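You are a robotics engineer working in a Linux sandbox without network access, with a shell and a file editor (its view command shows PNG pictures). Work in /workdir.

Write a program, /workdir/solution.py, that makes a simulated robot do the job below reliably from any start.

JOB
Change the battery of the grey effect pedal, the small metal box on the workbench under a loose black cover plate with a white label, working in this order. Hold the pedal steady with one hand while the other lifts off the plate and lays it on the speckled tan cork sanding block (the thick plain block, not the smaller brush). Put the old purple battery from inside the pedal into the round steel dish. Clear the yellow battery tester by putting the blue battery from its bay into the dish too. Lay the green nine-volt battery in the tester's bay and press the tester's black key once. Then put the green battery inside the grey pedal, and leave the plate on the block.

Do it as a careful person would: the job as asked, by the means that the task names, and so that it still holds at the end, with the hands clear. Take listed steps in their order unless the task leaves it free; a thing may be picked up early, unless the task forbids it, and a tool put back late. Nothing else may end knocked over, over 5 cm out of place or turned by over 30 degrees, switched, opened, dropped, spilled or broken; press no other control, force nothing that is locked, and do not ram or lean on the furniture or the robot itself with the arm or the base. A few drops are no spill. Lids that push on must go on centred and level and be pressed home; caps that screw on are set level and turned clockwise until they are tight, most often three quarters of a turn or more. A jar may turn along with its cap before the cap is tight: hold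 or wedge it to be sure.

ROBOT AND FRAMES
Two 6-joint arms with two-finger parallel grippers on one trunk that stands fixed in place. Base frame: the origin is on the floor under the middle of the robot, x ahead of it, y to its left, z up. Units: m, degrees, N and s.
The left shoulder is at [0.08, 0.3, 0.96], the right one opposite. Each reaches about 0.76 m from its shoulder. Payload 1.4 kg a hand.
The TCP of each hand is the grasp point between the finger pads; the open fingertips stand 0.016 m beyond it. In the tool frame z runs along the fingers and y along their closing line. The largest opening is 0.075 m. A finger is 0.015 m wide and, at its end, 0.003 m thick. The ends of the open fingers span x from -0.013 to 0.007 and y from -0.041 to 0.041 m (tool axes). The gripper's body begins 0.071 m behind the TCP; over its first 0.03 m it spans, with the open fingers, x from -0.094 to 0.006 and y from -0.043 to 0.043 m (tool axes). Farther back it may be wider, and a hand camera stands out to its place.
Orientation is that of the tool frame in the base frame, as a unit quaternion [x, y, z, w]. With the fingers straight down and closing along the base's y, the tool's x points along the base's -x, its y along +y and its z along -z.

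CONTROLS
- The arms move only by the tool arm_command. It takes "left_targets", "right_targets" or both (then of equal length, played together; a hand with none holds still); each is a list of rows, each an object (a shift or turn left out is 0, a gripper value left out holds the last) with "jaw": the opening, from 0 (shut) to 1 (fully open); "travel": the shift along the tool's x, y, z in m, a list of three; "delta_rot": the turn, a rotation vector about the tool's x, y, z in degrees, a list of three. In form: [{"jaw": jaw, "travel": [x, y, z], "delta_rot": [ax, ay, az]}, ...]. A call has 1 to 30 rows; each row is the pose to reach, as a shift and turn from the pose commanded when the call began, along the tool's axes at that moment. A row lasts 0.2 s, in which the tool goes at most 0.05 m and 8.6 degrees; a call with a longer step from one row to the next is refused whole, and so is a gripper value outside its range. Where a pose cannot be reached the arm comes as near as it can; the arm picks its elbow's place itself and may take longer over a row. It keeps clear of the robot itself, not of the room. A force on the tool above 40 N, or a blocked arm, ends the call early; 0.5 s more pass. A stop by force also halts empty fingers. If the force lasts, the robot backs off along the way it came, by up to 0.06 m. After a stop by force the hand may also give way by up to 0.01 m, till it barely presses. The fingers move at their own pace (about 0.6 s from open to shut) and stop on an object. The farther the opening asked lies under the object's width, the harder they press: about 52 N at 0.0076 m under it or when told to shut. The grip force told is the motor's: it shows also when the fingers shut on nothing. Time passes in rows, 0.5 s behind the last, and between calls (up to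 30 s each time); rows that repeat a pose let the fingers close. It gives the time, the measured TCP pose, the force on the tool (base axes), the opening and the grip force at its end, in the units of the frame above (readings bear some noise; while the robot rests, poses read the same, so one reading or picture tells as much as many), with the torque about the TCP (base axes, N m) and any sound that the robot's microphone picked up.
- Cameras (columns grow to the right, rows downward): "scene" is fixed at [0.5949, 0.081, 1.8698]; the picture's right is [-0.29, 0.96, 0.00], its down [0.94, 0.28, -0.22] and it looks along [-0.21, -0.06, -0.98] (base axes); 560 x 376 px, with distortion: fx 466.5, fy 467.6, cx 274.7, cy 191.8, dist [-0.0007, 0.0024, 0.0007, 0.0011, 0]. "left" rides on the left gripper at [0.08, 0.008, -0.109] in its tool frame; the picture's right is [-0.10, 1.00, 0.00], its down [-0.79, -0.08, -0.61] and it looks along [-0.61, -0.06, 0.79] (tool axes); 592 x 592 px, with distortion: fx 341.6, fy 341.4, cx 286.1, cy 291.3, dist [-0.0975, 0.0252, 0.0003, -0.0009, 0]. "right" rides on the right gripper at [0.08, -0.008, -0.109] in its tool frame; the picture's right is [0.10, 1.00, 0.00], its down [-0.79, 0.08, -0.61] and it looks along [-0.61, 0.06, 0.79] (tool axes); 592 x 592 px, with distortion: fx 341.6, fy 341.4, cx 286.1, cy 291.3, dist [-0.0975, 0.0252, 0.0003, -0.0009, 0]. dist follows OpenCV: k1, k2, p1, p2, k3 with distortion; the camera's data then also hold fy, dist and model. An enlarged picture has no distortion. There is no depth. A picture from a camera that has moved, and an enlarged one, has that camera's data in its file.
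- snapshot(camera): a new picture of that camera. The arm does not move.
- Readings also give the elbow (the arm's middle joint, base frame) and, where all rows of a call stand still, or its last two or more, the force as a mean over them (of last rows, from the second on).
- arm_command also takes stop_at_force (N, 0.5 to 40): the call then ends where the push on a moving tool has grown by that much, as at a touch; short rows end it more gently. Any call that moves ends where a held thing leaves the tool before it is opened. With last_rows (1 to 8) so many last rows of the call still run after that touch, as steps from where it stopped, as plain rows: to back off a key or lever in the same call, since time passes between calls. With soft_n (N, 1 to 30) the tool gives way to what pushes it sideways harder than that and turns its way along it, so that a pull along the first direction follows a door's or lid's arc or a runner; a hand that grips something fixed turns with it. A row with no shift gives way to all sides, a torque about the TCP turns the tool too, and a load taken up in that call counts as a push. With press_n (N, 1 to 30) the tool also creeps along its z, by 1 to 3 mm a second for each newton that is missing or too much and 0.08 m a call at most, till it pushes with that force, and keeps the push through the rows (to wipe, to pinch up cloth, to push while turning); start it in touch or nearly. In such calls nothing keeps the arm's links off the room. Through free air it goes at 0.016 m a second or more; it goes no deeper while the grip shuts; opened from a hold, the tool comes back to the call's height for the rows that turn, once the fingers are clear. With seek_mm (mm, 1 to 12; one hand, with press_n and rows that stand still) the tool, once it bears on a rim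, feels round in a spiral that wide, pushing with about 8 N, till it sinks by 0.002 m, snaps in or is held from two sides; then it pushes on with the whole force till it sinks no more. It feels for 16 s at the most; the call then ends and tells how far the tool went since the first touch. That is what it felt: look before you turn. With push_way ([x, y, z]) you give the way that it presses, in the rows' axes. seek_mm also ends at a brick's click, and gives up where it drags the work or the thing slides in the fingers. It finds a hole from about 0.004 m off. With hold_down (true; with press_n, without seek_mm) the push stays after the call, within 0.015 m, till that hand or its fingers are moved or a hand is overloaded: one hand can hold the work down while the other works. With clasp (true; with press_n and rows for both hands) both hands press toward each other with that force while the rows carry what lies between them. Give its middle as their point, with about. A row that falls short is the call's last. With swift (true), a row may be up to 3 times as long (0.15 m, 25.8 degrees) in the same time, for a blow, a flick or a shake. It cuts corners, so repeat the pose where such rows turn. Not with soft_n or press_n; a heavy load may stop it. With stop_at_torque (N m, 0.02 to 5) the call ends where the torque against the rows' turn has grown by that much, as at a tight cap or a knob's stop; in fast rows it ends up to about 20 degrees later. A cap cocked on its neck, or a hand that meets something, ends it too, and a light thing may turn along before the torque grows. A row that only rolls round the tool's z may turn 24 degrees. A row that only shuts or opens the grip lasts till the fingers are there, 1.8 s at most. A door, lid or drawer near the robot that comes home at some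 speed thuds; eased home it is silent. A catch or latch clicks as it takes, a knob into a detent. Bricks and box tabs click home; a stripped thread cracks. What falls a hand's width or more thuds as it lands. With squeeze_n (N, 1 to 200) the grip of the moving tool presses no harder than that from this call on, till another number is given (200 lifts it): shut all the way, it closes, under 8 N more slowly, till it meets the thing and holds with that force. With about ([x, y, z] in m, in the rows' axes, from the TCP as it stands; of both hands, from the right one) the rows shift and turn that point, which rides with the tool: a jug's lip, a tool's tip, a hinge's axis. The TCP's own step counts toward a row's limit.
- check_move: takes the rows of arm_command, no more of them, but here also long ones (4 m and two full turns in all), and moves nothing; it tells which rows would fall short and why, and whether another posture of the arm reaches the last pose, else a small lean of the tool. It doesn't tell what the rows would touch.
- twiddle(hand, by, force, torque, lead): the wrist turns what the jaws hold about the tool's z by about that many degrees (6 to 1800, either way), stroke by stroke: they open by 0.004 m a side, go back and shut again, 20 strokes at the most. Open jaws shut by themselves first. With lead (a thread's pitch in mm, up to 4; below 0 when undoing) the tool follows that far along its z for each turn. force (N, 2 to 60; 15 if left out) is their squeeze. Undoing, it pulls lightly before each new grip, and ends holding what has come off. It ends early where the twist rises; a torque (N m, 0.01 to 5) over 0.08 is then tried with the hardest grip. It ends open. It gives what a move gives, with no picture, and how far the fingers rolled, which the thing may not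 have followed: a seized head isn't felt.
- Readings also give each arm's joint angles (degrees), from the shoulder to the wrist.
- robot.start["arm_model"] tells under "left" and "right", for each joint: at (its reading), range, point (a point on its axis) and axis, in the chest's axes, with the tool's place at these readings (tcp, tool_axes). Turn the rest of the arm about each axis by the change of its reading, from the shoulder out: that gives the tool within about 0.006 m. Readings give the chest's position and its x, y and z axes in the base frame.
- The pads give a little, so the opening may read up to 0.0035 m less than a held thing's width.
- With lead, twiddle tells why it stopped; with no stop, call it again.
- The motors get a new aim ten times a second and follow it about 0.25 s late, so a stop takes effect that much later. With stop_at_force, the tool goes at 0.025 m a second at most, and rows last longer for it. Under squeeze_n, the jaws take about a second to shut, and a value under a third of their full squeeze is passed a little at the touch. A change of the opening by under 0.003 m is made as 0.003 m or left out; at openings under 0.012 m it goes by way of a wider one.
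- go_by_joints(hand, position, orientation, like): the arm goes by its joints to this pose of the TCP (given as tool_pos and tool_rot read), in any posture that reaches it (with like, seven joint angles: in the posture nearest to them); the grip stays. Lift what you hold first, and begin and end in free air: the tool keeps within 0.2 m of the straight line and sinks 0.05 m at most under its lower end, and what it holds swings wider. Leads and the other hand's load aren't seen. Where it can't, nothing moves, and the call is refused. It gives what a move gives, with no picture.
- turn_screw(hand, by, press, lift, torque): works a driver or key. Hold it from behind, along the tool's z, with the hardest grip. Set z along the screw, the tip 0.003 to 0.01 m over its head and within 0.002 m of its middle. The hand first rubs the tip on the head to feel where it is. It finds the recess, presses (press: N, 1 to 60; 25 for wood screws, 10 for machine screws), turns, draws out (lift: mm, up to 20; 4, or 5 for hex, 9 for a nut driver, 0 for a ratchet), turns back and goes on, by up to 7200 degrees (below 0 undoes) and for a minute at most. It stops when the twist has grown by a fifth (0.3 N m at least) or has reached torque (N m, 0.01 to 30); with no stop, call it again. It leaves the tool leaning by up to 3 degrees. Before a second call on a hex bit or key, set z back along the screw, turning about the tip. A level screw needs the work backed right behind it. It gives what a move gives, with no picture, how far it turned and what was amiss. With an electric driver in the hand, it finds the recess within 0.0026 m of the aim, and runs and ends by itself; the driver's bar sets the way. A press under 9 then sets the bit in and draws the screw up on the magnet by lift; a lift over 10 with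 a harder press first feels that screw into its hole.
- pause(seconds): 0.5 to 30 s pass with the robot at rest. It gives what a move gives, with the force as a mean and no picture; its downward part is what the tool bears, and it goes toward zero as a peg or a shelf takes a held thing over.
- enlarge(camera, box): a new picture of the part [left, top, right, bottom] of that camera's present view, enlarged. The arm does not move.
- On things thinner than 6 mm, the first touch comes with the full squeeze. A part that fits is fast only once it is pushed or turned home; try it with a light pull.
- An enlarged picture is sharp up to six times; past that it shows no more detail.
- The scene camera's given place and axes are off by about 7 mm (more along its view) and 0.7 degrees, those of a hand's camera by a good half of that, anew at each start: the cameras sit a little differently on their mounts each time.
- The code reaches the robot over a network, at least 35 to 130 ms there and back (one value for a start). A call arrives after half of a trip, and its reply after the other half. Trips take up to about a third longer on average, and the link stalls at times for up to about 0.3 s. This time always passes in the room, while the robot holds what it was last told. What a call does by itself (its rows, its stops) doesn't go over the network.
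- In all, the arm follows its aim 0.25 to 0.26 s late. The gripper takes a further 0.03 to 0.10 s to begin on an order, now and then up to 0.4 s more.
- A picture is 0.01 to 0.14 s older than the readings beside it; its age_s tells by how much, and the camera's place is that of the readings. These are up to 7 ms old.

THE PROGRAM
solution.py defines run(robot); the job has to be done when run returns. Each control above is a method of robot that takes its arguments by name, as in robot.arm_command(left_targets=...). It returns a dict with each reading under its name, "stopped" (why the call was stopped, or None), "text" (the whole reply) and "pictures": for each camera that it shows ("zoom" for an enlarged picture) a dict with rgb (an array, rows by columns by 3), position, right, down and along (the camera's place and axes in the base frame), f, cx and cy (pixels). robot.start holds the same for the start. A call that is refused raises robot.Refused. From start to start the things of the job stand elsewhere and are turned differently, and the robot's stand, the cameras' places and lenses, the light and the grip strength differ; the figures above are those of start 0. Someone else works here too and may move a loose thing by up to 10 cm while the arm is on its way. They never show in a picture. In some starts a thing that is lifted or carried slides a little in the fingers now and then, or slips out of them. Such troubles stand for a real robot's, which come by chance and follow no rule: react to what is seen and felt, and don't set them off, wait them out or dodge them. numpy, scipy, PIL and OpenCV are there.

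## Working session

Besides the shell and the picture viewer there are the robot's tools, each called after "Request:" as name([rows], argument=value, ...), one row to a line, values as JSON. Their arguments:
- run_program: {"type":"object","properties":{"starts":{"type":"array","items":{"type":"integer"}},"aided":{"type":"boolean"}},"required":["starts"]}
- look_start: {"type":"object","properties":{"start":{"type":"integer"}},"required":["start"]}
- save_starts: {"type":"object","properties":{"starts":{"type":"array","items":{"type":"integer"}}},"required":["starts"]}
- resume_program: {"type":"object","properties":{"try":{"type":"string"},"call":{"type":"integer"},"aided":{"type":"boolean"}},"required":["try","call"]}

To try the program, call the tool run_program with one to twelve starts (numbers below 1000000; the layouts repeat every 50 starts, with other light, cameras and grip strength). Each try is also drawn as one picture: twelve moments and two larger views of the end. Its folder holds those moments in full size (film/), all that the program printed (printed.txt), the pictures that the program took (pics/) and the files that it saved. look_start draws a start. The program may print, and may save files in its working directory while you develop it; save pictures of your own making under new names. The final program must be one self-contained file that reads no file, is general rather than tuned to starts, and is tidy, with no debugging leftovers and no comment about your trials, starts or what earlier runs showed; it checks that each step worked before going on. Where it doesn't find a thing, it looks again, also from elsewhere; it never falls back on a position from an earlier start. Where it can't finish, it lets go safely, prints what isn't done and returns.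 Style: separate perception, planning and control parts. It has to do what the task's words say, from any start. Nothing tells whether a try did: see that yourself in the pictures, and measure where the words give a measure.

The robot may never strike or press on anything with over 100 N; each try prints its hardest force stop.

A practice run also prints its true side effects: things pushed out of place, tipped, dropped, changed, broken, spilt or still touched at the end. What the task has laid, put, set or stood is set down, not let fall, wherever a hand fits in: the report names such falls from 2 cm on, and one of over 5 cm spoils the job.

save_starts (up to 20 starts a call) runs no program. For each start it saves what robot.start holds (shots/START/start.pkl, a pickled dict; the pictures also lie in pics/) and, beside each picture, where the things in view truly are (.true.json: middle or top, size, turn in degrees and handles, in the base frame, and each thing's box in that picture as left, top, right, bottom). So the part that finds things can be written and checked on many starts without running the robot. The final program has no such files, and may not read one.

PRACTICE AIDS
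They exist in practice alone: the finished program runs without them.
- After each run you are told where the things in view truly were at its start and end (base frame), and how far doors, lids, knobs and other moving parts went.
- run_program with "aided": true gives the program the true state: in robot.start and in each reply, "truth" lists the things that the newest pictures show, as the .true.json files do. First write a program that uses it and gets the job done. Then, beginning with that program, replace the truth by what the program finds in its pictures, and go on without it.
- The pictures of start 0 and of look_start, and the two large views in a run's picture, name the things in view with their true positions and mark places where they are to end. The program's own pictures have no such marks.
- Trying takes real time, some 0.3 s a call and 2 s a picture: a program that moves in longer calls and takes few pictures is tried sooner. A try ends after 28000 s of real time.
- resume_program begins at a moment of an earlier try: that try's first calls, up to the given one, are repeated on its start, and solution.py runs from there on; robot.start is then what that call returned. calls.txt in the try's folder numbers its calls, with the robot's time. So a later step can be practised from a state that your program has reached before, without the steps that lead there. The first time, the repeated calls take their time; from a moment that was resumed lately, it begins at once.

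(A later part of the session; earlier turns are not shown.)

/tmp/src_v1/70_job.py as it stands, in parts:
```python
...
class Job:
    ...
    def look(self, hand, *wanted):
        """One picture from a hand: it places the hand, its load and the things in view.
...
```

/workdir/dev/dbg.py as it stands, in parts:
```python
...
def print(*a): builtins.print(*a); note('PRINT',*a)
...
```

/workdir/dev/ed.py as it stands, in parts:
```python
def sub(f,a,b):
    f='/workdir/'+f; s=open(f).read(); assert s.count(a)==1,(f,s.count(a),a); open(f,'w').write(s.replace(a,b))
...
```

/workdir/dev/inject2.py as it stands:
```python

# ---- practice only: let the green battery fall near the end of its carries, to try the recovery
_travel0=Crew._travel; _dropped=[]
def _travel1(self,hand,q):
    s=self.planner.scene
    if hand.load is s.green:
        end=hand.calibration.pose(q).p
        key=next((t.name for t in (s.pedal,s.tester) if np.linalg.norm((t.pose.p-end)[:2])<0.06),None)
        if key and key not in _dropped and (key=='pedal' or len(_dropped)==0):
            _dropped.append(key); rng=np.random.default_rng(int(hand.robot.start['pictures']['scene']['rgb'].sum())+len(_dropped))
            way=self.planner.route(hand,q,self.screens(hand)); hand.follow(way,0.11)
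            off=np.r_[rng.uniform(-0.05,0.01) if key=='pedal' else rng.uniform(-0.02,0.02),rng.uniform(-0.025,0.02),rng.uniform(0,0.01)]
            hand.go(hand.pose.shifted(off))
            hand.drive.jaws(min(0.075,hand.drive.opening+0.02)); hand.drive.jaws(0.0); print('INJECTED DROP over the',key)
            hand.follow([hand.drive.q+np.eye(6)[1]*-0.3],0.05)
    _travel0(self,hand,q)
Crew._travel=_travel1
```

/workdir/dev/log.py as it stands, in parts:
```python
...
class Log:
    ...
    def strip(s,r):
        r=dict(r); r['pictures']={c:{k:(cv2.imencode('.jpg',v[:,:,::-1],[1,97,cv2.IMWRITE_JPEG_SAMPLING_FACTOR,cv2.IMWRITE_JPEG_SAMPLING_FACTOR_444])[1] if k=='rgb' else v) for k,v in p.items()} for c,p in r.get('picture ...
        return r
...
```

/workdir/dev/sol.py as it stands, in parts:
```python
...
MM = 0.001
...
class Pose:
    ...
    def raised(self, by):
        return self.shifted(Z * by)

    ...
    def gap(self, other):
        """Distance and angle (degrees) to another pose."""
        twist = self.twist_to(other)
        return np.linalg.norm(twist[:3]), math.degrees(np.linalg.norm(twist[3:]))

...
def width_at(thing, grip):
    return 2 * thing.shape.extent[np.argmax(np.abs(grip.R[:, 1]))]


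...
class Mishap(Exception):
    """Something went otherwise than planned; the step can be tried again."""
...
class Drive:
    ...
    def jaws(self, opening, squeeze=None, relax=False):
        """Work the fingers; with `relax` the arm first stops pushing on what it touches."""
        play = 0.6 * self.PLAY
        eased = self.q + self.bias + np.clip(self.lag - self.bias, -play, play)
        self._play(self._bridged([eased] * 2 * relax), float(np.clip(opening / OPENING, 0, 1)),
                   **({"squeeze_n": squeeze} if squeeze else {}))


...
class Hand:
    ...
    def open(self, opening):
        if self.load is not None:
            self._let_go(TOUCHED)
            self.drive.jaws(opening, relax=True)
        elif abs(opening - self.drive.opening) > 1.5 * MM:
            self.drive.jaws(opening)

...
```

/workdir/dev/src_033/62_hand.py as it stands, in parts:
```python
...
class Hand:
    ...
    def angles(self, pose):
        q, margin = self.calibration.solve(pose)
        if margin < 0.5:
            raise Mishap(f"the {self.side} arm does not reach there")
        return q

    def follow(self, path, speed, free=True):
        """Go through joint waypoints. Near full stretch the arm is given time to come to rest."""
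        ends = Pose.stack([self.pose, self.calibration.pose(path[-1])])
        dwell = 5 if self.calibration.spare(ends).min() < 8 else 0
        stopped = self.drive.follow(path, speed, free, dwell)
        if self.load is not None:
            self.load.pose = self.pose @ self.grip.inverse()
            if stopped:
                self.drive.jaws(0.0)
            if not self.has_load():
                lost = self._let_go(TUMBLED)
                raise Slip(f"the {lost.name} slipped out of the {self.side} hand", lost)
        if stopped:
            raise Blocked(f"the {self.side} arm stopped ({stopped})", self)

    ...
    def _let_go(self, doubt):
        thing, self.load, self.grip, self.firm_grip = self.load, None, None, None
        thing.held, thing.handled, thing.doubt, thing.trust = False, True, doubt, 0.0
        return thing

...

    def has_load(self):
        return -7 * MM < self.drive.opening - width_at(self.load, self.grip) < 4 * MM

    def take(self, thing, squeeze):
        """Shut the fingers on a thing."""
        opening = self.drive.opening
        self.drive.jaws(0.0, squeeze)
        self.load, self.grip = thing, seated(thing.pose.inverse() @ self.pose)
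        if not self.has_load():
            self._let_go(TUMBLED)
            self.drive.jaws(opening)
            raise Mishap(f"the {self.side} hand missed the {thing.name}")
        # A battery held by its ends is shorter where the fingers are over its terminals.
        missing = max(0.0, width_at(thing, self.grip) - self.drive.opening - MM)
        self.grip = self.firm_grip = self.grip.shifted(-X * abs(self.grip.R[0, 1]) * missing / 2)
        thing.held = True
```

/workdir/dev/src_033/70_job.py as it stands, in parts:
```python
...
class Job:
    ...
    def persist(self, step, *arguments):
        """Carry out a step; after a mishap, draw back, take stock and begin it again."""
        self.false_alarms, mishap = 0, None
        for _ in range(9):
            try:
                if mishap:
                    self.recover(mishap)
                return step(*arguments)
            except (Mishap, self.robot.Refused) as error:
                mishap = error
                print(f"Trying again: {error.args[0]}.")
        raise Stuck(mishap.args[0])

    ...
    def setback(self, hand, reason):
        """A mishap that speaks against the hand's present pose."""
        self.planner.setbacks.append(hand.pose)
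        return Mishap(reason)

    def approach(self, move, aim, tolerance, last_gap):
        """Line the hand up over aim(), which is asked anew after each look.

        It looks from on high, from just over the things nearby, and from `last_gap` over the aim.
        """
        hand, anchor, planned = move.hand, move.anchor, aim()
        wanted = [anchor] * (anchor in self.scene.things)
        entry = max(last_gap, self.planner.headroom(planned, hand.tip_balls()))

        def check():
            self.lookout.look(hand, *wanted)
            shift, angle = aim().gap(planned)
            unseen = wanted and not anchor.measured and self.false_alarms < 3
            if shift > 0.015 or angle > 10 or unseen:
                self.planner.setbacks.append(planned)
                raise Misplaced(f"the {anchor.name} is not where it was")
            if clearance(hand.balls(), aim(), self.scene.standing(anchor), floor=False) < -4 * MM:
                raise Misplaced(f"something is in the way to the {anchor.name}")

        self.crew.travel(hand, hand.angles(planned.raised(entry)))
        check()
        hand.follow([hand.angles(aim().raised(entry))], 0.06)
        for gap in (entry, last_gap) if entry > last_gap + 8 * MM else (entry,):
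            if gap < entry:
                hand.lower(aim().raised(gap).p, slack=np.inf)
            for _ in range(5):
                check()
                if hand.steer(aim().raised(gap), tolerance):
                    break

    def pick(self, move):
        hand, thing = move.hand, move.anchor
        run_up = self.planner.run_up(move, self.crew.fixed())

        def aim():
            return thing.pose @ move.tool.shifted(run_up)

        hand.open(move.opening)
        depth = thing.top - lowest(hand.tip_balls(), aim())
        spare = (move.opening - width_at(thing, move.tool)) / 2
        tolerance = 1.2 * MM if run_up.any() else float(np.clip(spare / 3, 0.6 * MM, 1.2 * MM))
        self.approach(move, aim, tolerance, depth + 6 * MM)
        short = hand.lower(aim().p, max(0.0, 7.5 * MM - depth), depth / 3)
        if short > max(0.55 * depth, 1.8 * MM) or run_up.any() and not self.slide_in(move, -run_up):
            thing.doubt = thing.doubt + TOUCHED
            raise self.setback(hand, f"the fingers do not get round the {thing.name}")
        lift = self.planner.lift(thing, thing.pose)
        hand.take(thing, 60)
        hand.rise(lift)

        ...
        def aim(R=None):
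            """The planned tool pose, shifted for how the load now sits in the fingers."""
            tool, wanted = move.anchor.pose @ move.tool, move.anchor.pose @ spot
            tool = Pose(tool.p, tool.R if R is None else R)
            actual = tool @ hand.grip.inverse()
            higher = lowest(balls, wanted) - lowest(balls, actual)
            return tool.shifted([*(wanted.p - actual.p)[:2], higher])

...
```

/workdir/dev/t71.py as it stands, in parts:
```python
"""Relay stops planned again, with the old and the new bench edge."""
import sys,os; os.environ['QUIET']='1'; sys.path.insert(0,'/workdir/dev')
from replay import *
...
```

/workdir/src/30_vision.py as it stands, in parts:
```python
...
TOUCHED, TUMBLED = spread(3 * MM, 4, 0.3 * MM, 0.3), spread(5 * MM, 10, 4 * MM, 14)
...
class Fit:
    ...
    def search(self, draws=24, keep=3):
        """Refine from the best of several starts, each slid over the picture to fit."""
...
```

```bash
cd /workdir && grep -h "jaw=0.0" runs/03[0-6]_*/trace.txt | grep -o "w=[0-9.]* g=[0-9]*" | awk '{split($1,a,"="); printf "%.1f\n", int(a[2]*2)/2}' | sort -n | uniq -c | awk '{printf "%s:%s ", $2,$1}'; echo; grep -n "def width_at" -A12 src/42_grasps.py; grep -n "def seated" -A14 src/42_grasps.py
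```

```text
0.0:125 2.5:42 3.0:13 15.5:1 19.0:1 24.5:109 25.0:89 25.5:1 27.5:1 28.0:1 43.5:86 44.0:3 46.5:24 47.0:7 49.5:1 70.0:1 70.5:13 71.0:77 
55:def width_at(thing, grip):
56-    return 2 * thing.shape.extent[np.argmax(np.abs(grip.R[:, 1]))]
57-
58-
59-def openings(thing, grip, spares):
60-    return {min(OPENING, round(width_at(thing, grip) + spare * MM, 4)) for spare in spares}
61-
62-
63-def cost_of(move):
64-    return move.cost if move else np.inf
65-
66-
67-class Planner:
47:def seated(grip):
48-    """A grip once the shutting fingers have centred the thing and turned it square to them."""
49-    seat = grip.inverse()
50-    axis = seat.R[:, np.argmax(np.abs(seat.R[1]))]
51-    square = Rotation.align_vectors([Y], [axis * np.sign(axis[1])])[0].as_matrix()
52-    return Pose(seat.p * [1, 0, 1], square @ seat.R).inverse()
53-
54-
55-def width_at(thing, grip):
56-    return 2 * thing.shape.extent[np.argmax(np.abs(grip.R[:, 1]))]
57-
58-
59-def openings(thing, grip, spares):
60-    return {min(OPENING, round(width_at(thing, grip) + spare * MM, 4)) for spare in spares}
61-
```

```bash
cd /workdir && cat src/42_grasps.py
```

```text
# ======================================================================================
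# Planning: grasps, places and routes
# ======================================================================================

SAFE_HEIGHT = BENCH + 0.062
TIP = np.array([0.75, 0.0, 16.0]) * MM
Move = collections.namedtuple("Move", "cost hand anchor tool opening")
Move.__doc__ = "A tool pose in the frame of the thing `anchor`, and the opening to go with it."


@functools.lru_cache(None)
def fingertips(pitch, depth, level):
    """The tool pose whose fingers reach `depth` below z = 0, centred on x = 0 at z = -level."""
    R = lean(0, pitch)
    outline = np.array([(6.5, 0, -40), (6.5, 0, 16), (-5, 0, 16), (-49, 0, -32)]) * MM @ R.T
    height = -depth - outline[:, 2].min()
    above = outline[:, 2] + height + level
    crossings = [(x * above[k + 1] - outline[k + 1, 0] * above[k]) / (above[k + 1] - above[k])
                 for k, x in enumerate(outline[:3, 0]) if above[k] * above[k + 1] < 0]
    return Pose((-np.mean(crossings), 0, height), R)


def grasps(thing, skews=(0,), few=False):
    """Ways to take a box from above: their costs, and the tool's poses in the box's frame."""
    axes, half = upright(thing)
    thin, costs, grips = half[2] < 3 * MM, [], []
    if thin:
        to_bench = max(1, round((thing.pose.p[2] + half[2] - BENCH) / MM - 0.8, 1))
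        depths = {min(11, to_bench): 0, min(8, to_bench): 0.4}
    else:
        depths = {5: 0.6} if few else {11: 0, 8: 0.15, 6: 0.5, 4.5: 1.0}
    for quarter, skew in itertools.product(range(4), skews):
        length, width = half[quarter % 2], 2 * half[1 - quarter % 2]
        if width > OPENING - 2 * MM:
            continue
        frame = axes @ Pose(R=turn(Z, 90 * quarter + skew))
        shifts = range(-50, 51, 2) if thin else (0, -7, 7) if length > 0.02 and not few else (0,)
        for pitch, depth, shift in itertools.product(range(-30, 60, 5), depths, shifts):
            tool = fingertips(pitch, depth * MM, min(half[2], depth * MM / 2))
            # Swung far ahead, the hand's camera has only a grazing view.
            costs.append(depths[depth] + (pitch / 50) ** 2 + (max(0, pitch - 30) / 12) ** 2
                         + abs(skew) / 12 + (0.012 if thin else 0.04) * abs(shift))
            grips.append(frame @ tool.shifted((shift * MM, 0, half[2])))
    return np.array(costs), Pose.stack(grips)


def seated(grip):
    """A grip once the shutting fingers have centred the thing and turned it square to them."""
    seat = grip.inverse()
    axis = seat.R[:, np.argmax(np.abs(seat.R[1]))]
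    square = Rotation.align_vectors([Y], [axis * np.sign(axis[1])])[0].as_matrix()
    return Pose(seat.p * [1, 0, 1], square @ seat.R).inverse()


def width_at(thing, grip):
    return 2 * thing.shape.extent[np.argmax(np.abs(grip.R[:, 1]))]


def openings(thing, grip, spares):
    return {min(OPENING, round(width_at(thing, grip) + spare * MM, 4)) for spare in spares}


def cost_of(move):
    return move.cost if move else np.inf


class Planner:
    """Chooses tool poses that an arm reaches with room around the hand."""

    RELAY = 2.5

    def __init__(self, scene):
        self.scene, self.setbacks, self.places = scene, [], []

    def headroom(self, pose, balls, *but):
        """How far to raise a pose for its balls to be over everything near it."""
        return max(0.0, self.scene.skyline(pose.p, 0.04, *but) + 6 * MM - lowest(balls, pose))

    def lift(self, thing, pose):
        return max(0.02, self.headroom(pose, thing.shape.balls, thing))

    @staticmethod
    def strain(hand, tools, lift):
        """The cost of nearing the arm's limits at each pose or on the way up from it."""
        margin = np.minimum(*(hand.calibration.solve(tools.raised(z))[1] for z in (0, lift)))
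        spare = np.minimum(*(hand.calibration.spare(tools.raised(z)) for z in (0, lift)))
        cost = np.maximum(22 - np.minimum(margin, spare), 0) ** 2 / 220
        cost += np.maximum(9 - spare, 0) ** 2 / 4
        return np.where((margin > 4) & (spare > 0), cost, np.inf)

    def wariness(self, tools):
        """The cost of being like a tool pose that led to a mishap."""
        return sum(2.5 * np.exp(-((tools.p - failed.p) ** 2).sum(-1) / 0.02 ** 2
                                - ((tools.R - failed.R) ** 2).sum((-2, -1)) / 0.3)
                   for failed in self.setbacks)

    def ranked(self, hand, anchor, costs, tools, lift, obstacles, widths, limit=np.inf):
        """Moves in the order of their cost, which grows as the gaps beside the hand narrow.

        `tools` are in the anchor's frame; `widths(tool)` gives the openings to choose from.
        """
        placed = anchor.pose @ tools
        costs, ready = costs + self.strain(hand, placed, lift) + self.wariness(placed), []
        for k in np.argsort(costs)[:400]:
            while ready and ready[0][0] <= costs[k]:
                yield heapq.heappop(ready)[2]
            if costs[k] >= limit:
                break
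            options = [(np.inf, 0)]
            for opening in widths(tools[k]):
                balls = hand_balls(opening, hand.sign)
                gap = clearance(balls, placed[k].raised(3 * MM), obstacles, 7 * MM) / MM
                if gap > 0.7 and clearance(balls, placed[k], obstacles, MM) > -0.2 * MM:
                    options.append((costs[k] + (7 - gap) ** 2 / 12, opening))
            cost, opening = min(options)
            if cost < limit and any(thing.spine for thing in obstacles):
                way = Pose.stack([placed[k].raised(z) for z in (0, lift + 0.02)])
                postures = hand.calibration.solve(way)[0]
                cost += max(hand.drive.model.jostling(q, obstacles) for q in postures)
            if cost < limit:
                heapq.heappush(ready, (cost, k, Move(cost, hand, anchor, tools[k], opening)))
        for _, _, move in sorted(ready):
            yield move

    def skews(self, thing):
        """The angles by which a battery has room to turn as the fingers shut on it."""
        others = self.scene.standing(thing)

        def has_room(angle):
            turned = Pose(thing.pose.p, turn(Z, angle) @ thing.pose.R).raised(3 * MM)
            return clearance(thing.shape.balls, turned, others, floor=False) > 1.5 * MM

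        return [0, *filter(has_room, (-20, -10, 10, 20))] if thing.shape.colour else [0]

    def picks(self, hand, thing, costs, grips, screens=(), limit=np.inf):
        obstacles = [t for t in self.scene.standing() if t.name != thing.name] + list(screens)
        obstacles += [thing] * bool(thing.shape.colour)
        return self.ranked(hand, thing, costs, grips, self.lift(thing, thing.pose), obstacles,
                           lambda grip: openings(thing, grip, (5, 9, 14, 20)), limit)

    def tippy(self, thing):
        """The plate all but fills the open hand; a fingertip that lands on it can tip it over."""
        return thing is self.scene.plate and thing.top > BENCH + 8 * MM

    def run_up(self, move, screens):
        """From where to slide the fingers round a tippy thing, as a shift in its frame.

        The shift is zero for other things, and where there is no room beyond the thing's end.
        """
        hand, thing = move.hand, move.anchor
        if self.tippy(thing):
            points = (thing.pose @ move.tool)(hand_balls(move.opening, hand.sign)[:, :3])
            along = thing.pose.local(points[points[:, 2] < thing.top + 5 * MM])[:, 0]
            way = np.sign(along.mean())
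            shift = X * way * (thing.shape.extent[0] + 7 * MM - (way * along).min())
            start = Pose.stack([move.tool.shifted(shift)])
            if any(self.ranked(hand, thing, np.zeros(1), start, 0.02,
                               self.scene.standing() + list(screens), lambda _: (move.opening,))):
                return shift
        return np.zeros(3)

    def place(self, hand, thing, grip, goal, screens=(), limit=np.inf):
        """The best way to set down a thing held at `grip` (the tool's pose in its frame)."""
        costs, spots = goal.spots(thing)
        if not len(costs):
            return None
        lift = self.lift(thing, goal.anchor.pose @ spots[0])
        return next(self.ranked(hand, goal.anchor, costs, spots @ grip, lift,
                                self.scene.standing(thing) + list(screens),
                                lambda _: openings(thing, grip, goal.spares), limit), None)

    def transfer(self, hands, thing, goal, screens=(), least_lean=0):
        """The best pick that also lets the hand set the thing down at the goal, or None."""
        choice, limit, (costs, grips) = None, np.inf, grasps(thing, self.skews(thing))
        costs[-(thing.pose @ grips).R[:, 2, 2] > math.cos(math.radians(least_lean))] = np.inf
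        for hand in hands:
            for pick in self.picks(hand, thing, costs, grips, screens):
                if pick.cost >= limit:
                    break
                cost = pick.cost + 3 * (self.tippy(thing) and not self.run_up(pick, screens).any())
                place = self.place(hand, thing, seated(pick.tool), goal, screens, limit - cost)
                if place:
                    limit = cost + place.cost
                    choice = pick._replace(cost=limit)
        return choice

    def stops(self, near=None):
        """Bare places on the bench, in all headings; if `near` a place, only the best few."""
        def cost(place):
            xy, room = place
            way = 0 if near is None else np.linalg.norm(xy - near[:2])
            return 4 * max(0, 1 - room / 0.06) + 8 * way

        places = sorted(self.places, key=cost)[:None if near is None else 24]
        return [(cost(place), place[0], yaw) for place in places for yaw in range(0, 360, 30)]

    def relay(self, hands, thing, goal, limit):
        """A stop on the bench that gets the thing to the goal in two carries, or None.

        The first carry may have begun.
        """
        costs, grips = grasps(thing, few=True)
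        carrier = next((hand for hand in hands if hand.load is thing), None)
        if carrier:
            costs, grips = np.r_[costs, np.inf], Pose.stack([*grips, carrier.grip])
        legs = np.full((2, len(hands), len(costs)), np.inf)
        for (h, hand), k in itertools.product(enumerate(hands), np.flatnonzero(costs < np.inf)):
            first = not carrier and next(self.picks(hand, thing, costs[[k]], grips[[k]]), None)
            second = self.place(hand, thing, grips[k], goal, limit=8)
            legs[:, h, k] = cost_of(first), costs[k] + cost_of(second)
        if carrier:
            legs[0, hands.index(carrier), -1] = 0.0
        stops, bench = self.stops(), OnBench(self.scene, [])
        if not stops:
            return None
        rests = Pose.stack([bench.lying(thing, *xy, 0, yaw) for _, xy, yaw in stops])
        placed = bench.anchor.pose @ rests
        strains = np.array([self.strain(hand, placed[:, None] @ grips, 0.03) for hand in hands])
        least = (legs[:, :, None] + strains).min((1, 3)).sum(0)
        bounds = [self.RELAY + stop[0] for stop in stops] + least
        choice = None
        for k in np.argsort(bounds)[:250]:
            if bounds[k] >= limit:
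                break
            cost = self.RELAY + stops[k][0] + bench.crowding(thing, rests[k], 0.012)
            for leg in legs:
                picks = [self.picks(hand, thing.at(placed[k]), leg[h], grips, limit=limit - cost)
                         for h, hand in enumerate(hands) if cost < limit]
                cost += min([cost_of(next(moves, None)) for moves in picks], default=np.inf)
            if cost < limit:
                limit, choice = cost, OnBench(self.scene, [stops[k]])
        return choice

    def next_carry(self, hands, thing, goal, detours):
        """The pick to make next and its goal, which may be a stop on the way; or None."""
        if goal.flat and abs(thing.pose.R[2, 2]) < 0.7 and detours < 3:
            stop = RolledFlat(self.scene, self.stops(thing.pose.p))
            pick = self.transfer(hands, thing, stop)
            if pick:
                return pick, stop
        goal.forget()
        pick = self.transfer(hands, thing, goal)
        limit = cost_of(pick) - 2 * detours
        if thing.shape.colour and limit > 6:
            stop = self.relay(hands, thing, goal, limit)
            if stop is None and pick is None:
                stop = OnBench(self.scene, self.stops(np.array([0.45, 0.0])))
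            first = stop and self.transfer(hands, thing, stop)
            if first:
                return first, stop
        return pick and (pick, goal)

    def set_down(self, hands, carrier, stop, goal, screens):
        """Where and how the carrier can put its load: as planned, or else as best it can."""
        thing = carrier.load
        choices = (lambda: stop, lambda: goal,
                   lambda: thing.shape.colour and self.relay(hands, thing, goal, np.inf),
                   lambda: OnBench(self.scene, self.stops(thing.pose.p)))
        for choice in filter(None, (choose() for choose in choices)):
            choice.forget()
            move = self.place(carrier, thing, carrier.grip, choice, screens)
            if move:
                return move, choice
        return None

    def hold(self, hand, pick):
        """A pinch on the pedal's end wall or corner that leaves the other hand room for its pick.

        A corner slips out of fingers that lie flat on it or askew.
        """
        spots = [((56.2 * sx, 32.2 * sy), math.degrees(math.atan2(sy, sx)) + skew, pitch, 9,
                  0.3 + (skew / 11) ** 4 + (max(0, pitch - 45) / 8) ** 2)
                 for sx, sy, skew, pitch in itertools.product((1, -1), (1, -1), range(-16, 17, 8),
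                                                              range(10, 60, 5))]
        spots += [((59.5 * sx, y), 0, pitch, depth, 0.3 + (9 - depth) / 4)
                  for sx, y, pitch, depth in itertools.product((1, -1), range(-16, 17, 8),
                                                               range(10, 60, 5), (9, 7))]
        costs, tools = [], []
        for (xy, heading, pitch, depth, cost), way in itertools.product(spots, (90, -90)):
            costs.append(cost + (pitch / 60) ** 2)
            tools.append(Pose(np.array([*xy, 24]) * MM, turn(Z, heading + way))
                         @ fingertips(pitch, depth * MM, 0.0))
        picking = pick.anchor.pose @ pick.tool
        obstacles = self.scene.standing() + [pick.hand.obstacle(picking.raised(z), pick.opening)
                                             for z in (0, 0.05)]
        return next(self.ranked(hand, self.scene.pedal, np.array(costs), Pose.stack(tools), 0.02,
                                obstacles, lambda _: (0.018, 0.022, 0.026)), None)

    def hold_and_pick(self, hands, goal):
        """The best pair of a hold on the pedal and a pick of the plate, or None."""
        plate, choice, limit = self.scene.plate, None, np.inf
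        goal.forget()
        for hand, holder in itertools.permutations(hands):
            crossing = 1.5 * (hand.sign * goal.anchor.pose.p[1] < 0)
            for least_lean in (0, 28, 38, 48):
                draft = self.transfer([hand], plate, goal, least_lean=least_lean)
                if draft is None or crossing + draft.cost + 1 > limit:
                    break
                hold = self.hold(holder, draft)
                pick = hold and self.transfer([hand], plate, goal,
                                              [holder.obstacle(hold.anchor.pose @ hold.tool, 0.01)])
                if pick and crossing + hold.cost + pick.cost < limit:
                    choice, limit = (hold, pick), crossing + hold.cost + pick.cost
        return choice

    def press(self, hand):
        """The shut fingertips on the middle of the tester's key."""
        tester = self.scene.tester
        yaws, pitches = np.mgrid[-60:61:15, 5:50:5].reshape(2, -1)
        tools = Pose.stack([Pose(KEY, turn(Z, yaw - tester.pose.yaw)) @ fingertips(pitch, 0.0, -MM)
                            for yaw, pitch in zip(yaws, pitches)])
        return next(self.ranked(hand, tester, (pitches / 30) ** 2 + (yaws / 150) ** 2, tools, 0.02,
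                                self.scene.standing(tester), lambda _: (0.0,)), None)

    @staticmethod
    def viewpoint(hand, point, distance, swing=0.0, screens=()):
        """Joint angles from which the hand's camera has a good look at a point, or None."""
        bearing = math.degrees(math.atan2(*(point - hand.drive.model.points[0])[1::-1]))
        for share, pitch in itertools.product((1, 0), range(0, 45, 4)):
            R = lean(0.6 * bearing + share * swing, pitch)
            tool = Pose(point - R @ [0.028, 0, distance], R)
            tool = tool.raised(max(0, SAFE_HEIGHT + 0.015 - lowest(hand.balls(), tool)))
            q, margin = hand.calibration.solve(tool)
            if (min(margin, hand.calibration.spare(tool)) > 10
                    and hand.drive.model.jostling(q, screens) < 2):
                return q
        return None

    @staticmethod
    def route(hand, goal, screens):
        """Joint waypoints to a place above `goal`, over the things and clear of the other hand.

        To gain room, the hand may first back away from the other one, and cross higher up.
        """
        balls, calibration, best = hand.balls(), hand.calibration, (np.inf, None)
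        away = unit((hand.pose.p - screens[0].pose.p) * [1, 1, 0])

        def risen(q, height):
            while lowest(balls, calibration.pose(q)) < height and q[1] > -60:
                q = q - np.eye(6)[1] * 0.4
            return q

        def intrusion(a, b):
            span = np.abs(b - a).max()
            gaps = [clearance(balls, calibration.pose(q), screens, 0.015, floor=False)
                    for q in np.linspace(a, b, 2 + int(span / 3))]
            return np.mean((0.015 - np.array(gaps)) ** 2) / MM ** 2 * span

        backs = (0, 0.025, 0.05) if lowest(balls, hand.pose) > SAFE_HEIGHT - 0.012 else (0,)
        for rise, back in sorted(itertools.product(np.arange(7) * 0.02, backs), key=sum):
            cost, height, start = (rise + back) / MM, SAFE_HEIGHT + rise, hand.drive.q
            if cost >= best[0]:
                break
            if back:
                start, margin = calibration.solve(hand.pose.shifted(away * back))
                if margin <= 5:
                    continue
            way = [start, risen(start, height), risen(goal, height), risen(goal, SAFE_HEIGHT)]
            dip = min(lowest(balls, calibration.pose(q)) for q in np.linspace(way[1], way[2], 15))
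            cost += 100 * max(0.0, SAFE_HEIGHT - 2 * MM - dip) / MM
            cost += sum(map(intrusion, [hand.drive.q, *way], way))
            if cost < best[0]:
                best = cost, way
        return best[1]
```

```bash
cd /workdir && grep -n "jaw=0.0" runs/0[23][0-9]_*/trace.txt | grep -E "w=(2[6-9]|1[7-9]|4[8-9]|5[0-9]|7[2-5]|3[0-9])\.[0-9] g" | cut -c1-200
```

```text
runs/036_start127/trace.txt:317:   #215 t=435 right rows=1 jaw=0.0 [517.5 -27.  923. ] w=19.2 g=52 F= [6.5 1.  2.3]
runs/036_start128/trace.txt:323:   #214 t=420 left rows=1 jaw=0.0 [434.5 -16.3 940.8] w=27.8 g=59 F= [0.2 0.5 2.8]
runs/036_start128/trace.txt:377:   #248 t=558 left rows=1 jaw=0.0 [437.6 -18.3 923.7] w=28.1 g=58 F= [ 1.6 -1.7  1.8]
runs/036_start129/trace.txt:375:   #249 t=523 right rows=1 jaw=0.0 [507.5 -32.8 921.7] w=49.6 g=59 F= [4.7 2.8 2.2]
```

```bash
cd /workdir && for s in 132 137; do echo == $s; f=runs/036_start$s/trace.txt; n=$(grep -n "INJECTED DROP over the pedal" $f | cut -d: -f1); tail -n +$n $f | grep -vE "^   #|steer" | sed -E 's/(pla|tes|dis|blo|pur|blu)[?*]? [0-9.]+\/[0-9]+ e\[[^]]*\]-?[0-9]* ?\|? ?//g' | cut -c1-200 | head -70; tail -1 $f; done
```

```text
== 132
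PRINT INJECTED DROP over the pedal
PRINT Trying again: the green battery slipped out of the right hand.
MOVE green battery
INSPECT green battery
  look #226 left 6.7s/m31 corr [-0.8  0.6 -2.  -0.   0.1 -0.3] ped 0.94/217 e[-2.8  5.2 -0. ]-1 | gre 0.97/50 e[-0.3  0.8  1.4]-180
 plan 1.2s None
PRINT Stopping: no hand can take the green battery to the pedal.
PRINT Not done: put the green battery into the pedal; check the result.
TRUTH ped [519. -22. 904.] yaw 2.0 tilt 0; pla [451. 177. 911.] yaw 26.0 tilt 0; blo [447. 178. 895.] yaw 26.0 tilt 0; pur [604. 124. 902.] yaw 1.0 tilt 0; dis [600. 150. 901.] yaw -90.0 tilt 0; blu [
TRUTH ped [519. -22. 904.] yaw 2.0 tilt 0; pla [451. 177. 911.] yaw 26.0 tilt 0; blo [447. 178. 895.] yaw 26.0 tilt 0; pur [604. 124. 902.] yaw 1.0 tilt 0; dis [600. 150. 901.] yaw -90.0 tilt 0; blu [605. 175. 902.] yaw 1.0 tilt 0; gre [549. -30. 917.] yaw 109.0 tilt 48; tes [ 574. -198.  893.] yaw -91.0 tilt 0;
== 137
PRINT INJECTED DROP over the pedal
PRINT Trying again: the green battery slipped out of the right hand.
MOVE green battery
INSPECT green battery
  look #213 left 7.0s/m25 corr [ 0.6 -2.4 -1.4 -0.2 -0.  -0.3] ped 0.92/250 e[-2.2 -2.6 -0. ]0 | gre 0.83/27 e[ 20.1  -5.8 -18.5]-58
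  look #215 left 5.9s/m29 corr [-1.2 -1.9 -0.5 -0.   0.1 -0.1] ped 0.90/247 e[-2.1 -2.4 -0. ]0 | gre 0.22/39 e[ 20.7  -6.1 -18.5]-58
 plan 0.5s ('right green battery cost 5.45 at [521.   34.3 921.4] yaw 26 pitch 40 roll -0 open 31', '->', 'pedal', '')
 approach right green battery cost 5.45 at [521.   34.3 921.4] yaw 26 pitch 40 roll -0 open 31
  look #219 right 11.4s/m39 corr [ 0.9  1.7 -1.6 -0.1 -0.2 -0. ] ped 0.75/222 e[-1.3 -1.8  0. ]0 | gre 0.97/24 e[ 52.   48.6 -12.9]-75
PRINT Trying again: the green battery is not where it was.
  survey #221 6.1s ped 0.89/250 e[-1.3 -1.8  0. ]0 | gre 0.41/50 e[ -2.6  -1.3 -18.5]2
MOVE green battery
INSPECT green battery
  look #223 left 7.6s/m23 corr [ 0.9  0.9  0.3 -0.  -0.   0.1] ped 0.92/245 e[-2.3 -3.3  0. ]0 | gre 0.70/31 e[-4.5 -1.4  2.3]-65
 plan 12.2s ('left green battery cost 5.40 at [509.1  53.1 947.3] yaw 90 pitch -42 roll 4 open 68', '->', 'bench', (np.float64(1.0674235140453439), array([ 0.5, -0.1]), 0))
 approach left green battery cost 5.40 at [509.1  53.1 947.3] yaw 90 pitch -42 roll 4 open 68
  look #226 left 6.0s/m13 corr [-1.3  0.9 -2.   0.8  0.4 -0.3] ped 0.97/177 e[-2.8 -2.8  0. ]0 | gre 0.81/37 e[-1.6  9.1 -3. ]174
PRINT Trying again: the green battery is not where it was.
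  survey #229 1.5s ped 0.92/232 e[-2.8 -2.8  0. ]0 | gre 0.81/50 e[-1.6  9.1 -3. ]174
MOVE green battery
INSPECT green battery
  look #231 left 5.2s/m18 corr [ 1.5 -0.6  1.  -0.4 -0.3  0.2] ped 0.92/250 e[-2.4 -3.3  0. ]0 | gre 0.60/38 e[ 20.3  -5.9 -18.5]121
 plan 2.1s ('right green battery cost 7.72 at [517.5  33.2 918.4] yaw 25 pitch 40 roll -0 open 31', '->', 'pedal', '')
 approach right green battery cost 7.72 at [517.5  33.2 918.4] yaw 25 pitch 40 roll -0 open 31
  look #234 right 6.4s/m44 corr [ 0.2 -0.4 -0.1  0.   0.  -0.1] ped 0.81/214 e[-1.4 -1.5  0. ]0 | gre 0.87/35 e[24.2 29.9 -1.1]-49
PRINT Trying again: the green battery is not where it was.
  survey #236 4.1s ped 0.89/237 e[-1.4 -1.5  0. ]0 | gre 0.41/50 e[ -2.9  -1.5 -18.5]2
MOVE green battery
INSPECT green battery
  look #238 left 5.2s/m22 corr [-0.2  0.  -0.4 -0.   0.1  0. ] ped 0.93/244 e[-2.3 -3.1  0. ]0 | gre 0.64/33 e[-5.4 -0.   2.9]-64
 plan 23.2s ('left green battery cost 10.73 at [508.6  59.  944.2] yaw -89 pitch 53 roll -7 open 68', '->', 'bench', (np.float64(1.075966373588575), array([ 0.5, -0.1]), 0))
 approach left green battery cost 10.73 at [508.6  59.  944.2] yaw -89 pitch 53 roll -7 open 68
  look #240 left 3.0s/m19 corr [ 0.1 -0.5  0.6 -0.8 -0.2 -0. ] ped 0.82/228 e[-2.5 -3.   0. ]0 | gre 0.99/29 e[  -7.1 -178.6  -28.2]-85
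PRINT Trying again: the green battery is not where it was.
  survey #242 4.6s ped 0.89/250 e[-2.5 -3.   0. ]0 | gre 0.42/50 e[ -2.8  -1.6 -18.5]3
MOVE green battery
INSPECT green battery
  look #244 left 6.6s/m22 corr [ 0.1  0.8 -0.3  0.6  0.1  0.1] ped 0.93/242 e[-2.3 -3.1  0. ]0 | gre 0.64/33 e[-5.7  0.4  3.6]-64
 plan 29.9s ('left green battery cost 13.25 at [508.2  59.2 945.1] yaw -89 pitch 53 roll -7 open 68', '->', 'bench', (np.float64(1.0783725978932346), array([ 0.5, -0.1]), 0))
 approach left green battery cost 13.25 at [508.2  59.2 945.1] yaw -89 pitch 53 roll -7 open 68
  look #246 left 4.5s/m19 corr [-0.1 -0.6  0.3 -0.6 -0.  -0.1] ped 0.83/228 e[-2.6 -3.   0. ]0 | gre 0.96/30 e[  -6.2 -161.7  -23.3]-83
PRINT Trying again: the green battery is not where it was.
  survey #248 6.7s ped 0.89/250 e[-2.6 -3.   0. ]0 | gre 0.41/50 e[ -2.9  -1.5 -18.5]2
MOVE green battery
INSPECT green battery
  look #250 left 8.5s/m22 corr [ 0.4  0.3 -0.4  0.6 -0.   0. ] ped 0.93/243 e[-2.3 -3.1  0. ]0 | gre 0.65/33 e[-5.8  0.3  3.5]-64
 plan 36.1s ('left green battery cost 10.25 at [506.8  60.1 948.3] yaw -70 pitch 55 roll -14 open 53', '->', 'bench', (np.float64(1.0775527821752224), array([ 0.5, -0.1]), 0))
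 approach left green battery cost 10.25 at [506.8  60.1 948.3] yaw -70 pitch 55 roll -14 open 53
  look #253 left 2.6s/m40 corr [-0.5 -0.5  0.3 -0.3 -0.1 -0. ] ped 0.87/214 e[-2.1 -3.1  0. ]0 | gre? 0.21/17 e[-5.8  0.3  3.5]-64
  look #255 left 3.8s/m40 corr [ 0.   0.1  0.5  0.  -0.  -0. ] ped 0.87/214 e[-2.1 -3.2  0. ]0 | gre? 0.16/19 e[-5.8  0.3  3.5]-64
  lowered; off by [0.4 0.1 3.6] (0.0, np.float64(0.006589338299012537)) {}
PRINT Trying again: the left hand missed the green battery.
MOVE green battery
INSPECT green battery
  look #261 left 3.4s/m14 corr [ 0.3  0.1 -0.9  0.4  0.1  0.2] ped 0.94/248 e[-2.4 -3.8  0. ]1 | gre 0.17/39 e[-7.5 -2.1  5.2]-62
 plan 25.0s ('left green battery cost 8.51 at [503.6  51.3 948.1] yaw -59 pitch 45 roll -16 open 53', '->', 'bench', (np.float64(1.0282979398655279), array([ 0.5, -0.1]), 0))
 approach left green battery cost 8.51 at [503.6  51.3 948.1] yaw -59 pitch 45 roll -16 open 53
  look #263 left 5.3s/m40 corr [-0.6 -0.4  0.5 -0.3 -0.1 -0. ] ped 0.92/245 e[-2.2 -3.5  0. ]0 | gre 0.73/26 e[ 19.3 -48.5 -15.4]-70
PRINT Trying again: the green battery is not where it was.
  survey #265 4.7s ped 0.93/231 e[-2.2 -3.5  0. ]0 | gre 0.41/50 e[ -3.2  -1.3 -16.5]-1
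MOVE green battery
INSPECT green battery
  look #267 left 5.1s/m22 corr [ 0.6  0.2 -0.5  0.1  0.1 -0. ] ped 0.94/250 e[-2.3 -3.6 -0. ]1 | gre 0.92/20 e[ 17.6  -6.1 -17.2]-59
 plan 3.2s ('right green battery cost 10.58 at [514.   34.2 922.1] yaw 36 pitch 45 roll -17 open 31', '->', 'pedal', '')
 approach right green battery cost 10.58 at [514.   34.2 922.1] yaw 36 pitch 45 roll -17 open 31
  look #270 right 9.5s/m59 corr [-0.9  0.4 -0.2 -0.   0.   0.1] ped 0.78/249 e[-1.6 -1.7  0. ]0 | gre? 0.13/43 e[ 17.6  -6.1 -17.2]-59
  look #272 right 7.3s/m60 corr [-0.8  1.   0.3 -0.   0.   0. ] ped 0.85/225 e[-1.1 -2.3  0. ]-0 | gre 0.81/45 e[-4.5 -0.4  3.9]-179
PRINT Trying again: the green battery is not where it was.
PRINT Stopping: the green battery is not where it was.
PRINT Not done: put the green battery into the pedal; check the result.
TRUTH ped [520.  31. 904.] yaw 0.0 tilt 0; pla [437. 199. 911.] yaw 11.0 tilt 0; blo [435. 199. 895.] yaw -169.0 tilt 0; pur [586. 181. 902.] yaw -30.0 tilt 0; dis [600. 200. 901.] yaw -90.0 tilt 0; blu [623. 218. 902.] yaw -31.0 tilt 0; gre [510.  43. 921.] yaw -88.0 tilt 40; tes [ 572. -148.  893.] yaw -90.0 tilt 0;
```

```bash
cd /workdir && grep -n "def measured" -B2 -A6 src/30_vision.py; cat > /tmp/a.py <<'E'
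import glob,re,collections
C=collections.Counter()
for f in sorted(glob.glob('/workdir/runs/03[0-6]_*/trace.txt')):
    cur=None
    for l in open(f):
        if l.startswith(' approach'):
            cur=[l.split()[2][:3],[],l[:90].strip()]
        elif cur and l.startswith('  look'):
            m=re.search(cur[0]+r'([?*]?) ([0-9.]+)/(\d+)',l.split(']',1)[1])
            cur[1].append(m and (m.group(1),float(m.group(2))))
        elif cur and l.startswith('PRINT'): cur=None
        elif cur and l.startswith('  lowered') and 'inf' not in l.split('{')[1]:
            ok=any(q and q[0]=='' for q in cur[1]); C[cur[0],ok]+=1
            if not ok and cur[0]!='ben': print(f[14:27],cur[2],cur[1])
            cur=None
print(C)
E
python3 /tmp/a.py; sed -n 368,385p runs/036_start129/trace.txt | cut -c1-200
```

```text
112-
113-    @property
114:    def measured(self):
115-        return self.pose is not None and self.doubt[0, 0] < (2 * MM) ** 2
116-
117-    @property
118-    def top(self):
119-        return self.pose(self.shape.balls[:, :3])[:, 2].max()
120-
031_start75/t approach left block cost 0.03 at [467.8 227.3 919.2] yaw 7 pitch 15 roll 0 open 75 [('?', 0.44), ('?', 0.3)]
031_start77/t approach left block cost 0.20 at [392.  168.2 921.5] yaw -41 pitch 21 roll 0 open 75 [('?', 0.18), ('?', 0.04)]
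032_start77/t approach left block cost 0.19 at [388.9 168.5 921.4] yaw -41 pitch 19 roll 0 open 75 [('?', 0.52), ('?', 0.11), ('?', 0.45)]
034_start115/ approach left block cost 0.04 at [332.3 217.7 919.6] yaw -19 pitch 20 roll 1 open 75 [('?', 0.46), ('?', 0.45)]
034_start85/t approach right purple battery cost 6.07 at [547.4 -28.8 925.5] yaw 79 pitch 51 roll 4 ope [('?', 0.02), ('?', 0.0), ('?', 0.0), ('?', 0.0), ('?', 0.0), ('?', 0.0), ('?', 0.0), ('?', 0.0)]
035_start125/ approach left block cost 0.04 at [373.9 213.  919.5] yaw 9 pitch 35 roll 1 open 75 [('?', 0.21), ('?', 0.17), ('?', 0.39)]
036_start127/ approach left block cost 0.32 at [355.4 204.7 921.9] yaw -41 pitch 21 roll -0 open 75 [('?', 0.4), ('?', 0.14)]
036_start127/ approach right green battery cost 2.27 at [513.9 -20.6 918.6] yaw 87 pitch 43 roll -2 ope [('?', 0.1), ('?', 0.08), ('?', 0.16)]
036_start128/ approach left green battery cost 4.53 at [427.7  -9.5 932.8] yaw -75 pitch 35 roll -0 ope [('?', 0.09), ('?', 0.23)]
036_start131/ approach left green battery cost 4.20 at [457.5  55.  949.8] yaw -58 pitch 35 roll 0 open [('?', 0.07), ('?', 0.1)]
036_start135/ approach left purple battery cost 4.45 at [557.  -13.4 920.9] yaw -77 pitch 45 roll 0 ope [('?', 0.18), ('?', 0.15), ('?', 0.0)]
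036_start137/ approach left green battery cost 10.25 at [506.8  60.1 948.3] yaw -70 pitch 55 roll -14 o [('?', 0.21), ('?', 0.16)]
Counter({('gre', True): 155, ('ped', True): 148, ('dis', True): 119, ('tes', True): 118, ('blu', True): 100, ('pla', True): 94, ('blo', True): 65, ('pur', True): 64, ('ben', False): 47, ('blo', False): 6, ('gre', False): 4, ('pur', False): 2})
  steer miss [ 0.  -0.5 -1.7 -0.6] angle 1.0
   #246 t=514 right rows=4  [507.  -33.4 932.6] w=68.0 g=0 F= [5.3 2.7 1.6]
  lowered; off by [ 0.6  0.2 -0.9] () {'slack': inf}
  look #247 right 1.1s/m35 corr [-0.2 -0.3 -0.2 -0.1  0.  -0. ] ped 0.85/167 e[-1.9 -9.3  0. ]0 | tes 0.82/104 e[-3.1 -8.1  0. ]-0 | dis 0.80/84 e[-5.  -9.7 -0. ] | gre 0.92/50 e[-3.2 -8.9  1.1]0
  steer miss [ 0.2 -0.1  1.  -0.4] angle 0.9
   #248 t=517 right rows=4  [507.  -33.2 919.4] w=68.0 g=0 F= [5.3 3.4 0.8]
  lowered; off by [ 0.1 -0.1 -1.1] (np.float64(0.0004278202367318726), np.float64(0.002357393254422709)) {}
   #249 t=523 right rows=1 jaw=0.0 [507.5 -32.8 921.7] w=49.6 g=59 F= [4.7 2.8 2.2]
   #250 t=525 right rows=6  [509.1 -32.8 965.6] w=0.0 g=33 F= [-3.1 -2.8  0.1]
PRINT Trying again: the green battery slipped out of the right hand.
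MOVE green battery
INSPECT green battery
   #251 t=527 right rows=5  [ 487.9  -40.8 1002.2] w=0.0 g=33 F= [-6.6 -2.3 -4.5]
  look #252 right 2.6s/m21 corr [-2.6 -0.2 -0.1  0.1 -0.1  0.4] ped 0.89/207 e[ -5.1 -12.7   0. ]1 | tes 0.88/96 e[ -4.  -10.9   0. ]-1 | dis 0.78/180 e[ -6.1 -12.6  -0. ] | pur 0.71/43 e[-3.5 -8.1 -0
 plan 0.4s ('left green battery cost 3.63 at [505.2  -2.7 921.4] yaw -84 pitch 40 roll 0 open 31', '->', 'pedal', '')
 approach left green battery cost 3.63 at [505.2  -2.7 921.4] yaw -84 pitch 40 roll 0 open 31
   #253 t=535 right rows=21  [ 273.4 -327.7 1056.1] w=0.0 g=33 F= [3.2 0.8 2. ]
   #254 t=540 left rows=24  [509.8   1.3 971.9] w=30.0 g=0 F= [-4.2  2.1 -2. ]
```

```bash
cd /workdir && cat > /tmp/a.py <<'E'
import glob,re,collections
for f in sorted(glob.glob('/workdir/runs/03[0-6]_*/trace.txt')):
    cur=None; fell=None; L=open(f).readlines()
    for i,l in enumerate(L):
        m=re.search(r'the (\w+).* slipped',l)
        if m and l.startswith('PRINT'): fell=m.group(1)[:3]
        if l.startswith(' approach'):
            cur=[l.split()[2][:3],[],l[:90].strip()]
            if cur[0]!=fell: 
                if cur[0] not in('ped',) or fell!='pla': fell=None
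                cur=None
        elif cur and l.startswith('  look'):
            m=re.search(cur[0]+r'([?*]?) ([0-9.]+)/(\d+)',l.split(']',1)[1])
            cur[1].append(m and m.group(1)+m.group(2))
        elif cur and l.startswith('PRINT'): cur=None
        elif cur and l.startswith('  lowered') and 'inf' not in l.split('{')[1]:
            nxt=''.join(L[i+1:i+5]); 
            if any(q is None or q[0]=='?' for q in cur[1]): print(f[14:27],cur[0],cur[1],'PRINT' in nxt and re.search('PRINT.*',nxt).group(0))
            else: print('.',end='')
            cur=None
E
python3 /tmp/a.py
```

```text
..031_start75/t pla ['0.79', '?0.00'] False
..............033_start103/ gre ['0.95', '?0.39'] False
033_start85/t pur ['0.97', '0.97', '0.98', '?0.09', '?0.08', '?0.08'] False
033_start89/t pur ['0.93', '0.99', '0.99', '?0.14', '?0.00', '?0.12'] False
034_start107/ gre ['0.98', '0.99', '?0.59', '?0.49'] False
.......034_start85/t pur ['?0.02', '?0.00', '?0.00', '?0.00', '?0.00', '?0.00', '?0.00', '?0.00'] False
...036_start127/ gre ['?0.10', '?0.08', '?0.16'] False
036_start128/ gre ['0.95', '?0.53', '?0.27'] False
036_start128/ gre ['?0.09', '?0.23'] PRINT Trying again: the left hand missed the green battery.
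036_start128/ gre ['0.65', '?0.39', '?0.35', '?0.53'] False
036_start129/ gre ['0.96', '?0.00', '?0.98', '?0.88'] False
.036_start129/ gre ['0.93', '0.94', '?0.00', '?0.04', '?0.00'] False
.....036_start131/ gre ['?0.07', '?0.10'] False
..036_start133/ gre ['0.95', '0.86', '?0.20'] False
...036_start135/ gre ['0.93', '0.61', '?0.11'] False
.036_start136/ gre ['0.98', '0.97', '?0.08', '0.83'] False
.036_start137/ gre ['?0.21', '?0.16'] PRINT Trying again: the left hand missed the green battery.
.036_start138/ gre ['0.65', '0.64', '0.62', '?0.25'] False
```

```bash
cd /workdir && cat > /tmp/e.py <<'E'
import sys; sys.path.insert(0,'/workdir/dev')
from ed import *
sub('src/62_hand.py','''    def has_load(self):
        return -7 * MM < self.drive.opening - width_at(self.load, self.grip) < 4 * MM

    def take(self, thing, squeeze):
        """Shut the fingers on a thing."""
''','''    def has_load(self, excess=4 * MM):
        return -7 * MM < self.drive.opening - width_at(self.load, self.grip) < excess

    def take(self, thing, squeeze):
        """Shut the fingers on a thing; tells if they have it, and no wall along with it."""
''')
sub('src/62_hand.py','''        if not self.has_load():
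            self._let_go(TUMBLED)
            self.drive.jaws(opening)
            raise Mishap(f"the {self.side} hand missed the {thing.name}")
''','''        if not self.has_load(0.5 * MM):
            self._let_go(TUMBLED)
            self.drive.jaws(opening)
            return False
''')
sub('src/62_hand.py','''        thing.held = True
''','''        thing.held = True
        return True
''')
sub('src/70_job.py','''        hand.take(thing, 60)
''','''        if not hand.take(thing, 60):
            raise self.setback(hand, f"the {hand.side} hand has no clean grip on the {thing.name}")
''')
sub('src/70_job.py','''        def check():
            self.lookout.look(hand, *wanted)
            shift, angle = aim().gap(planned)
            unseen = wanted and not anchor.measured and self.false_alarms < 3
            if shift > 0.015 or angle > 10 or unseen:
''','''        def check(must_show=False):
            seen = self.lookout.look(hand, *wanted)
            shift, angle = aim().gap(planned)
            unseen = wanted and (not anchor.measured or must_show and anchor not in seen)
            if shift > 0.015 or angle > 10 or unseen and self.false_alarms < 3:
''')
sub('src/70_job.py','''        check()
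        hand.follow([hand.angles(aim().raised(entry))], 0.06)''','''        check(must_show=anchor.fell)
        hand.follow([hand.angles(aim().raised(entry))], 0.06)''')
sub('src/70_job.py','for _ in range(9):','for _ in range(12):')
E
python3 /tmp/e.py; dev/build.sh dev/dbg.py dev/inject2.py; cat dev/t71.py; sed -n 95,125p src/30_vision.py; grep -n "def upright" -A14 src/*.py
```

```text
"""Relay stops planned again, with the old and the new bench edge."""
import sys,os; os.environ['QUIET']='1'; sys.path.insert(0,'/workdir/dev')
from replay import *
import replay as rp,time,re,io
P=builtins.print
def old_places(view,camera):
    chart = Overhead(view, camera, BENCH)
    valid, wood = chart.look("valid") > 0.5, chart.look("wood")
    bare = cv2.medianBlur(np.uint8((wood > 0.5) | ~valid), 5)
    room = cv2.distanceTransform(bare, cv2.DIST_L2, 5) * chart.CELL * valid
    share = wood[:, 40:-40].sum(1) / np.maximum(valid[:, 40:-40].sum(1), 1)
    edge = np.argmax(np.cumsum(0.4 - share[:140]))
    room = np.minimum(room, 0.7 * chart.CELL * (np.arange(len(room)) - edge)[:, None])
    return [(chart.place(i, j), room[i, j]) for i in range(40, 200, 8) for j in range(110, 370, 8) if room[i, j] > 0.028]
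for run in sys.argv[1:]:
    D=load(run); lines=open(glob.glob(f'/workdir/runs/{run}*/trace.txt')[0]).read().split('\n')
    LL=[l for l in D['looks'] if 'n' in l]; ns=[l['n'] for l in LL]
    last=None; thing=None
    for ln in lines:
        m=re.match(r'  (look|survey) #(\d+)',ln)
        if m:
            last=int(m[2])
            if m[1]=='survey': sv=last
        if ln.startswith('MOVE'): thing=ln[5:]
        if ln.startswith(' plan') and "'bench'" in ln:
            j0=replay(D,sv); new=j0.planner.places
            v=View(j0.robot.pic,j0.lookout.gains); [h.hide_in(v) for h in j0.crew.hands]; old=old_places(v,v.pose)
            k=ns.index(last)
            for nm,places in (('old',old),('new',new)):
                job,L,by=rebuild(D,ns[k+1]); s=job.scene; pl=job.planner; pl.places=places
                g=InDish(s,s.dish) if thing[0] in 'pb' else InPedal(s,s.pedal) if InBay(s,s.tester).met(s.green) else InBay(s,s.tester)
                r=pl.next_carry(job.crew.hands,by[thing],g,0)
                P(run,thing[:5],nm,len(places),'edge %.3f'%(s.pedal.pose.p[0]-.133),r and ('%.1f'%r[0].cost, r[1].anchor.name, [(round(p[0],1),(p[1]*1e3).round()) for p in getattr(r[1],'places',[])[:1]]))
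            edge = np.clip((gx * c + gy * s - np.abs(gy * c - gx * s) - 0.04) / 0.45, 0, 1)
            edge = cv2.GaussianBlur(cv2.dilate(edge, np.ones((2, 2)), anchor=(0, 0)), (0, 0), 0.8)
            self._cache[key] = edge
        return self._cache[key]


class Thing:
    """A shape with the pose at which it is believed to be (None while that is unknown).

    `doubt` is that pose's covariance and `trust` the best match that a close picture gave it.
    A hand also has a `spine`, the middle line of its arm.
    """

    def __init__(self, name, shape, pose=None, spine=None):
        self.name, self.shape, self.pose, self.spine = name, shape, pose, spine
        self.doubt, self.trust = ROUGH, 0.0
        self.held = self.handled = self.fell = False

    @property
    def measured(self):
        return self.pose is not None and self.doubt[0, 0] < (2 * MM) ** 2

    @property
    def top(self):
        return self.pose(self.shape.balls[:, :3])[:, 2].max()

    def at(self, pose):
        return Thing(self.name, self.shape, pose)


def in_sight(view, camera, points, owner, others):
src/20_shapes.py:310:def upright(thing):
src/20_shapes.py-311-    """A turn that renames the thing's axes so that z points up, and its half sizes then."""
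src/20_shapes.py-312-    up = int(np.argmax(np.abs(thing.pose.R[2])))
src/20_shapes.py-313-    order = [(up + 1) % 3, (up + 2) % 3, up]
src/20_shapes.py-314-    R = np.eye(3)[:, order] * ([1, 1, 1] if thing.pose.R[2, up] > 0 else [1, -1, -1])
src/20_shapes.py-315-    return Pose(R=R), thing.shape.extent[order]
src/20_shapes.py-316-
src/20_shapes.py-317-
src/20_shapes.py-318-def lowest(balls, pose):
src/20_shapes.py-319-    """The height of the lowest of the balls carried at `pose`."""
src/20_shapes.py-320-    return (pose(balls[:, :3])[:, 2] - balls[:, 3]).min()
src/20_shapes.py-321-
src/20_shapes.py-322-
src/20_shapes.py-323-def clearance(balls, pose, things, cap=0.03, floor=True):
src/20_shapes.py-324-    """The least gap between balls carried at `pose` and the things or the bench."""
```

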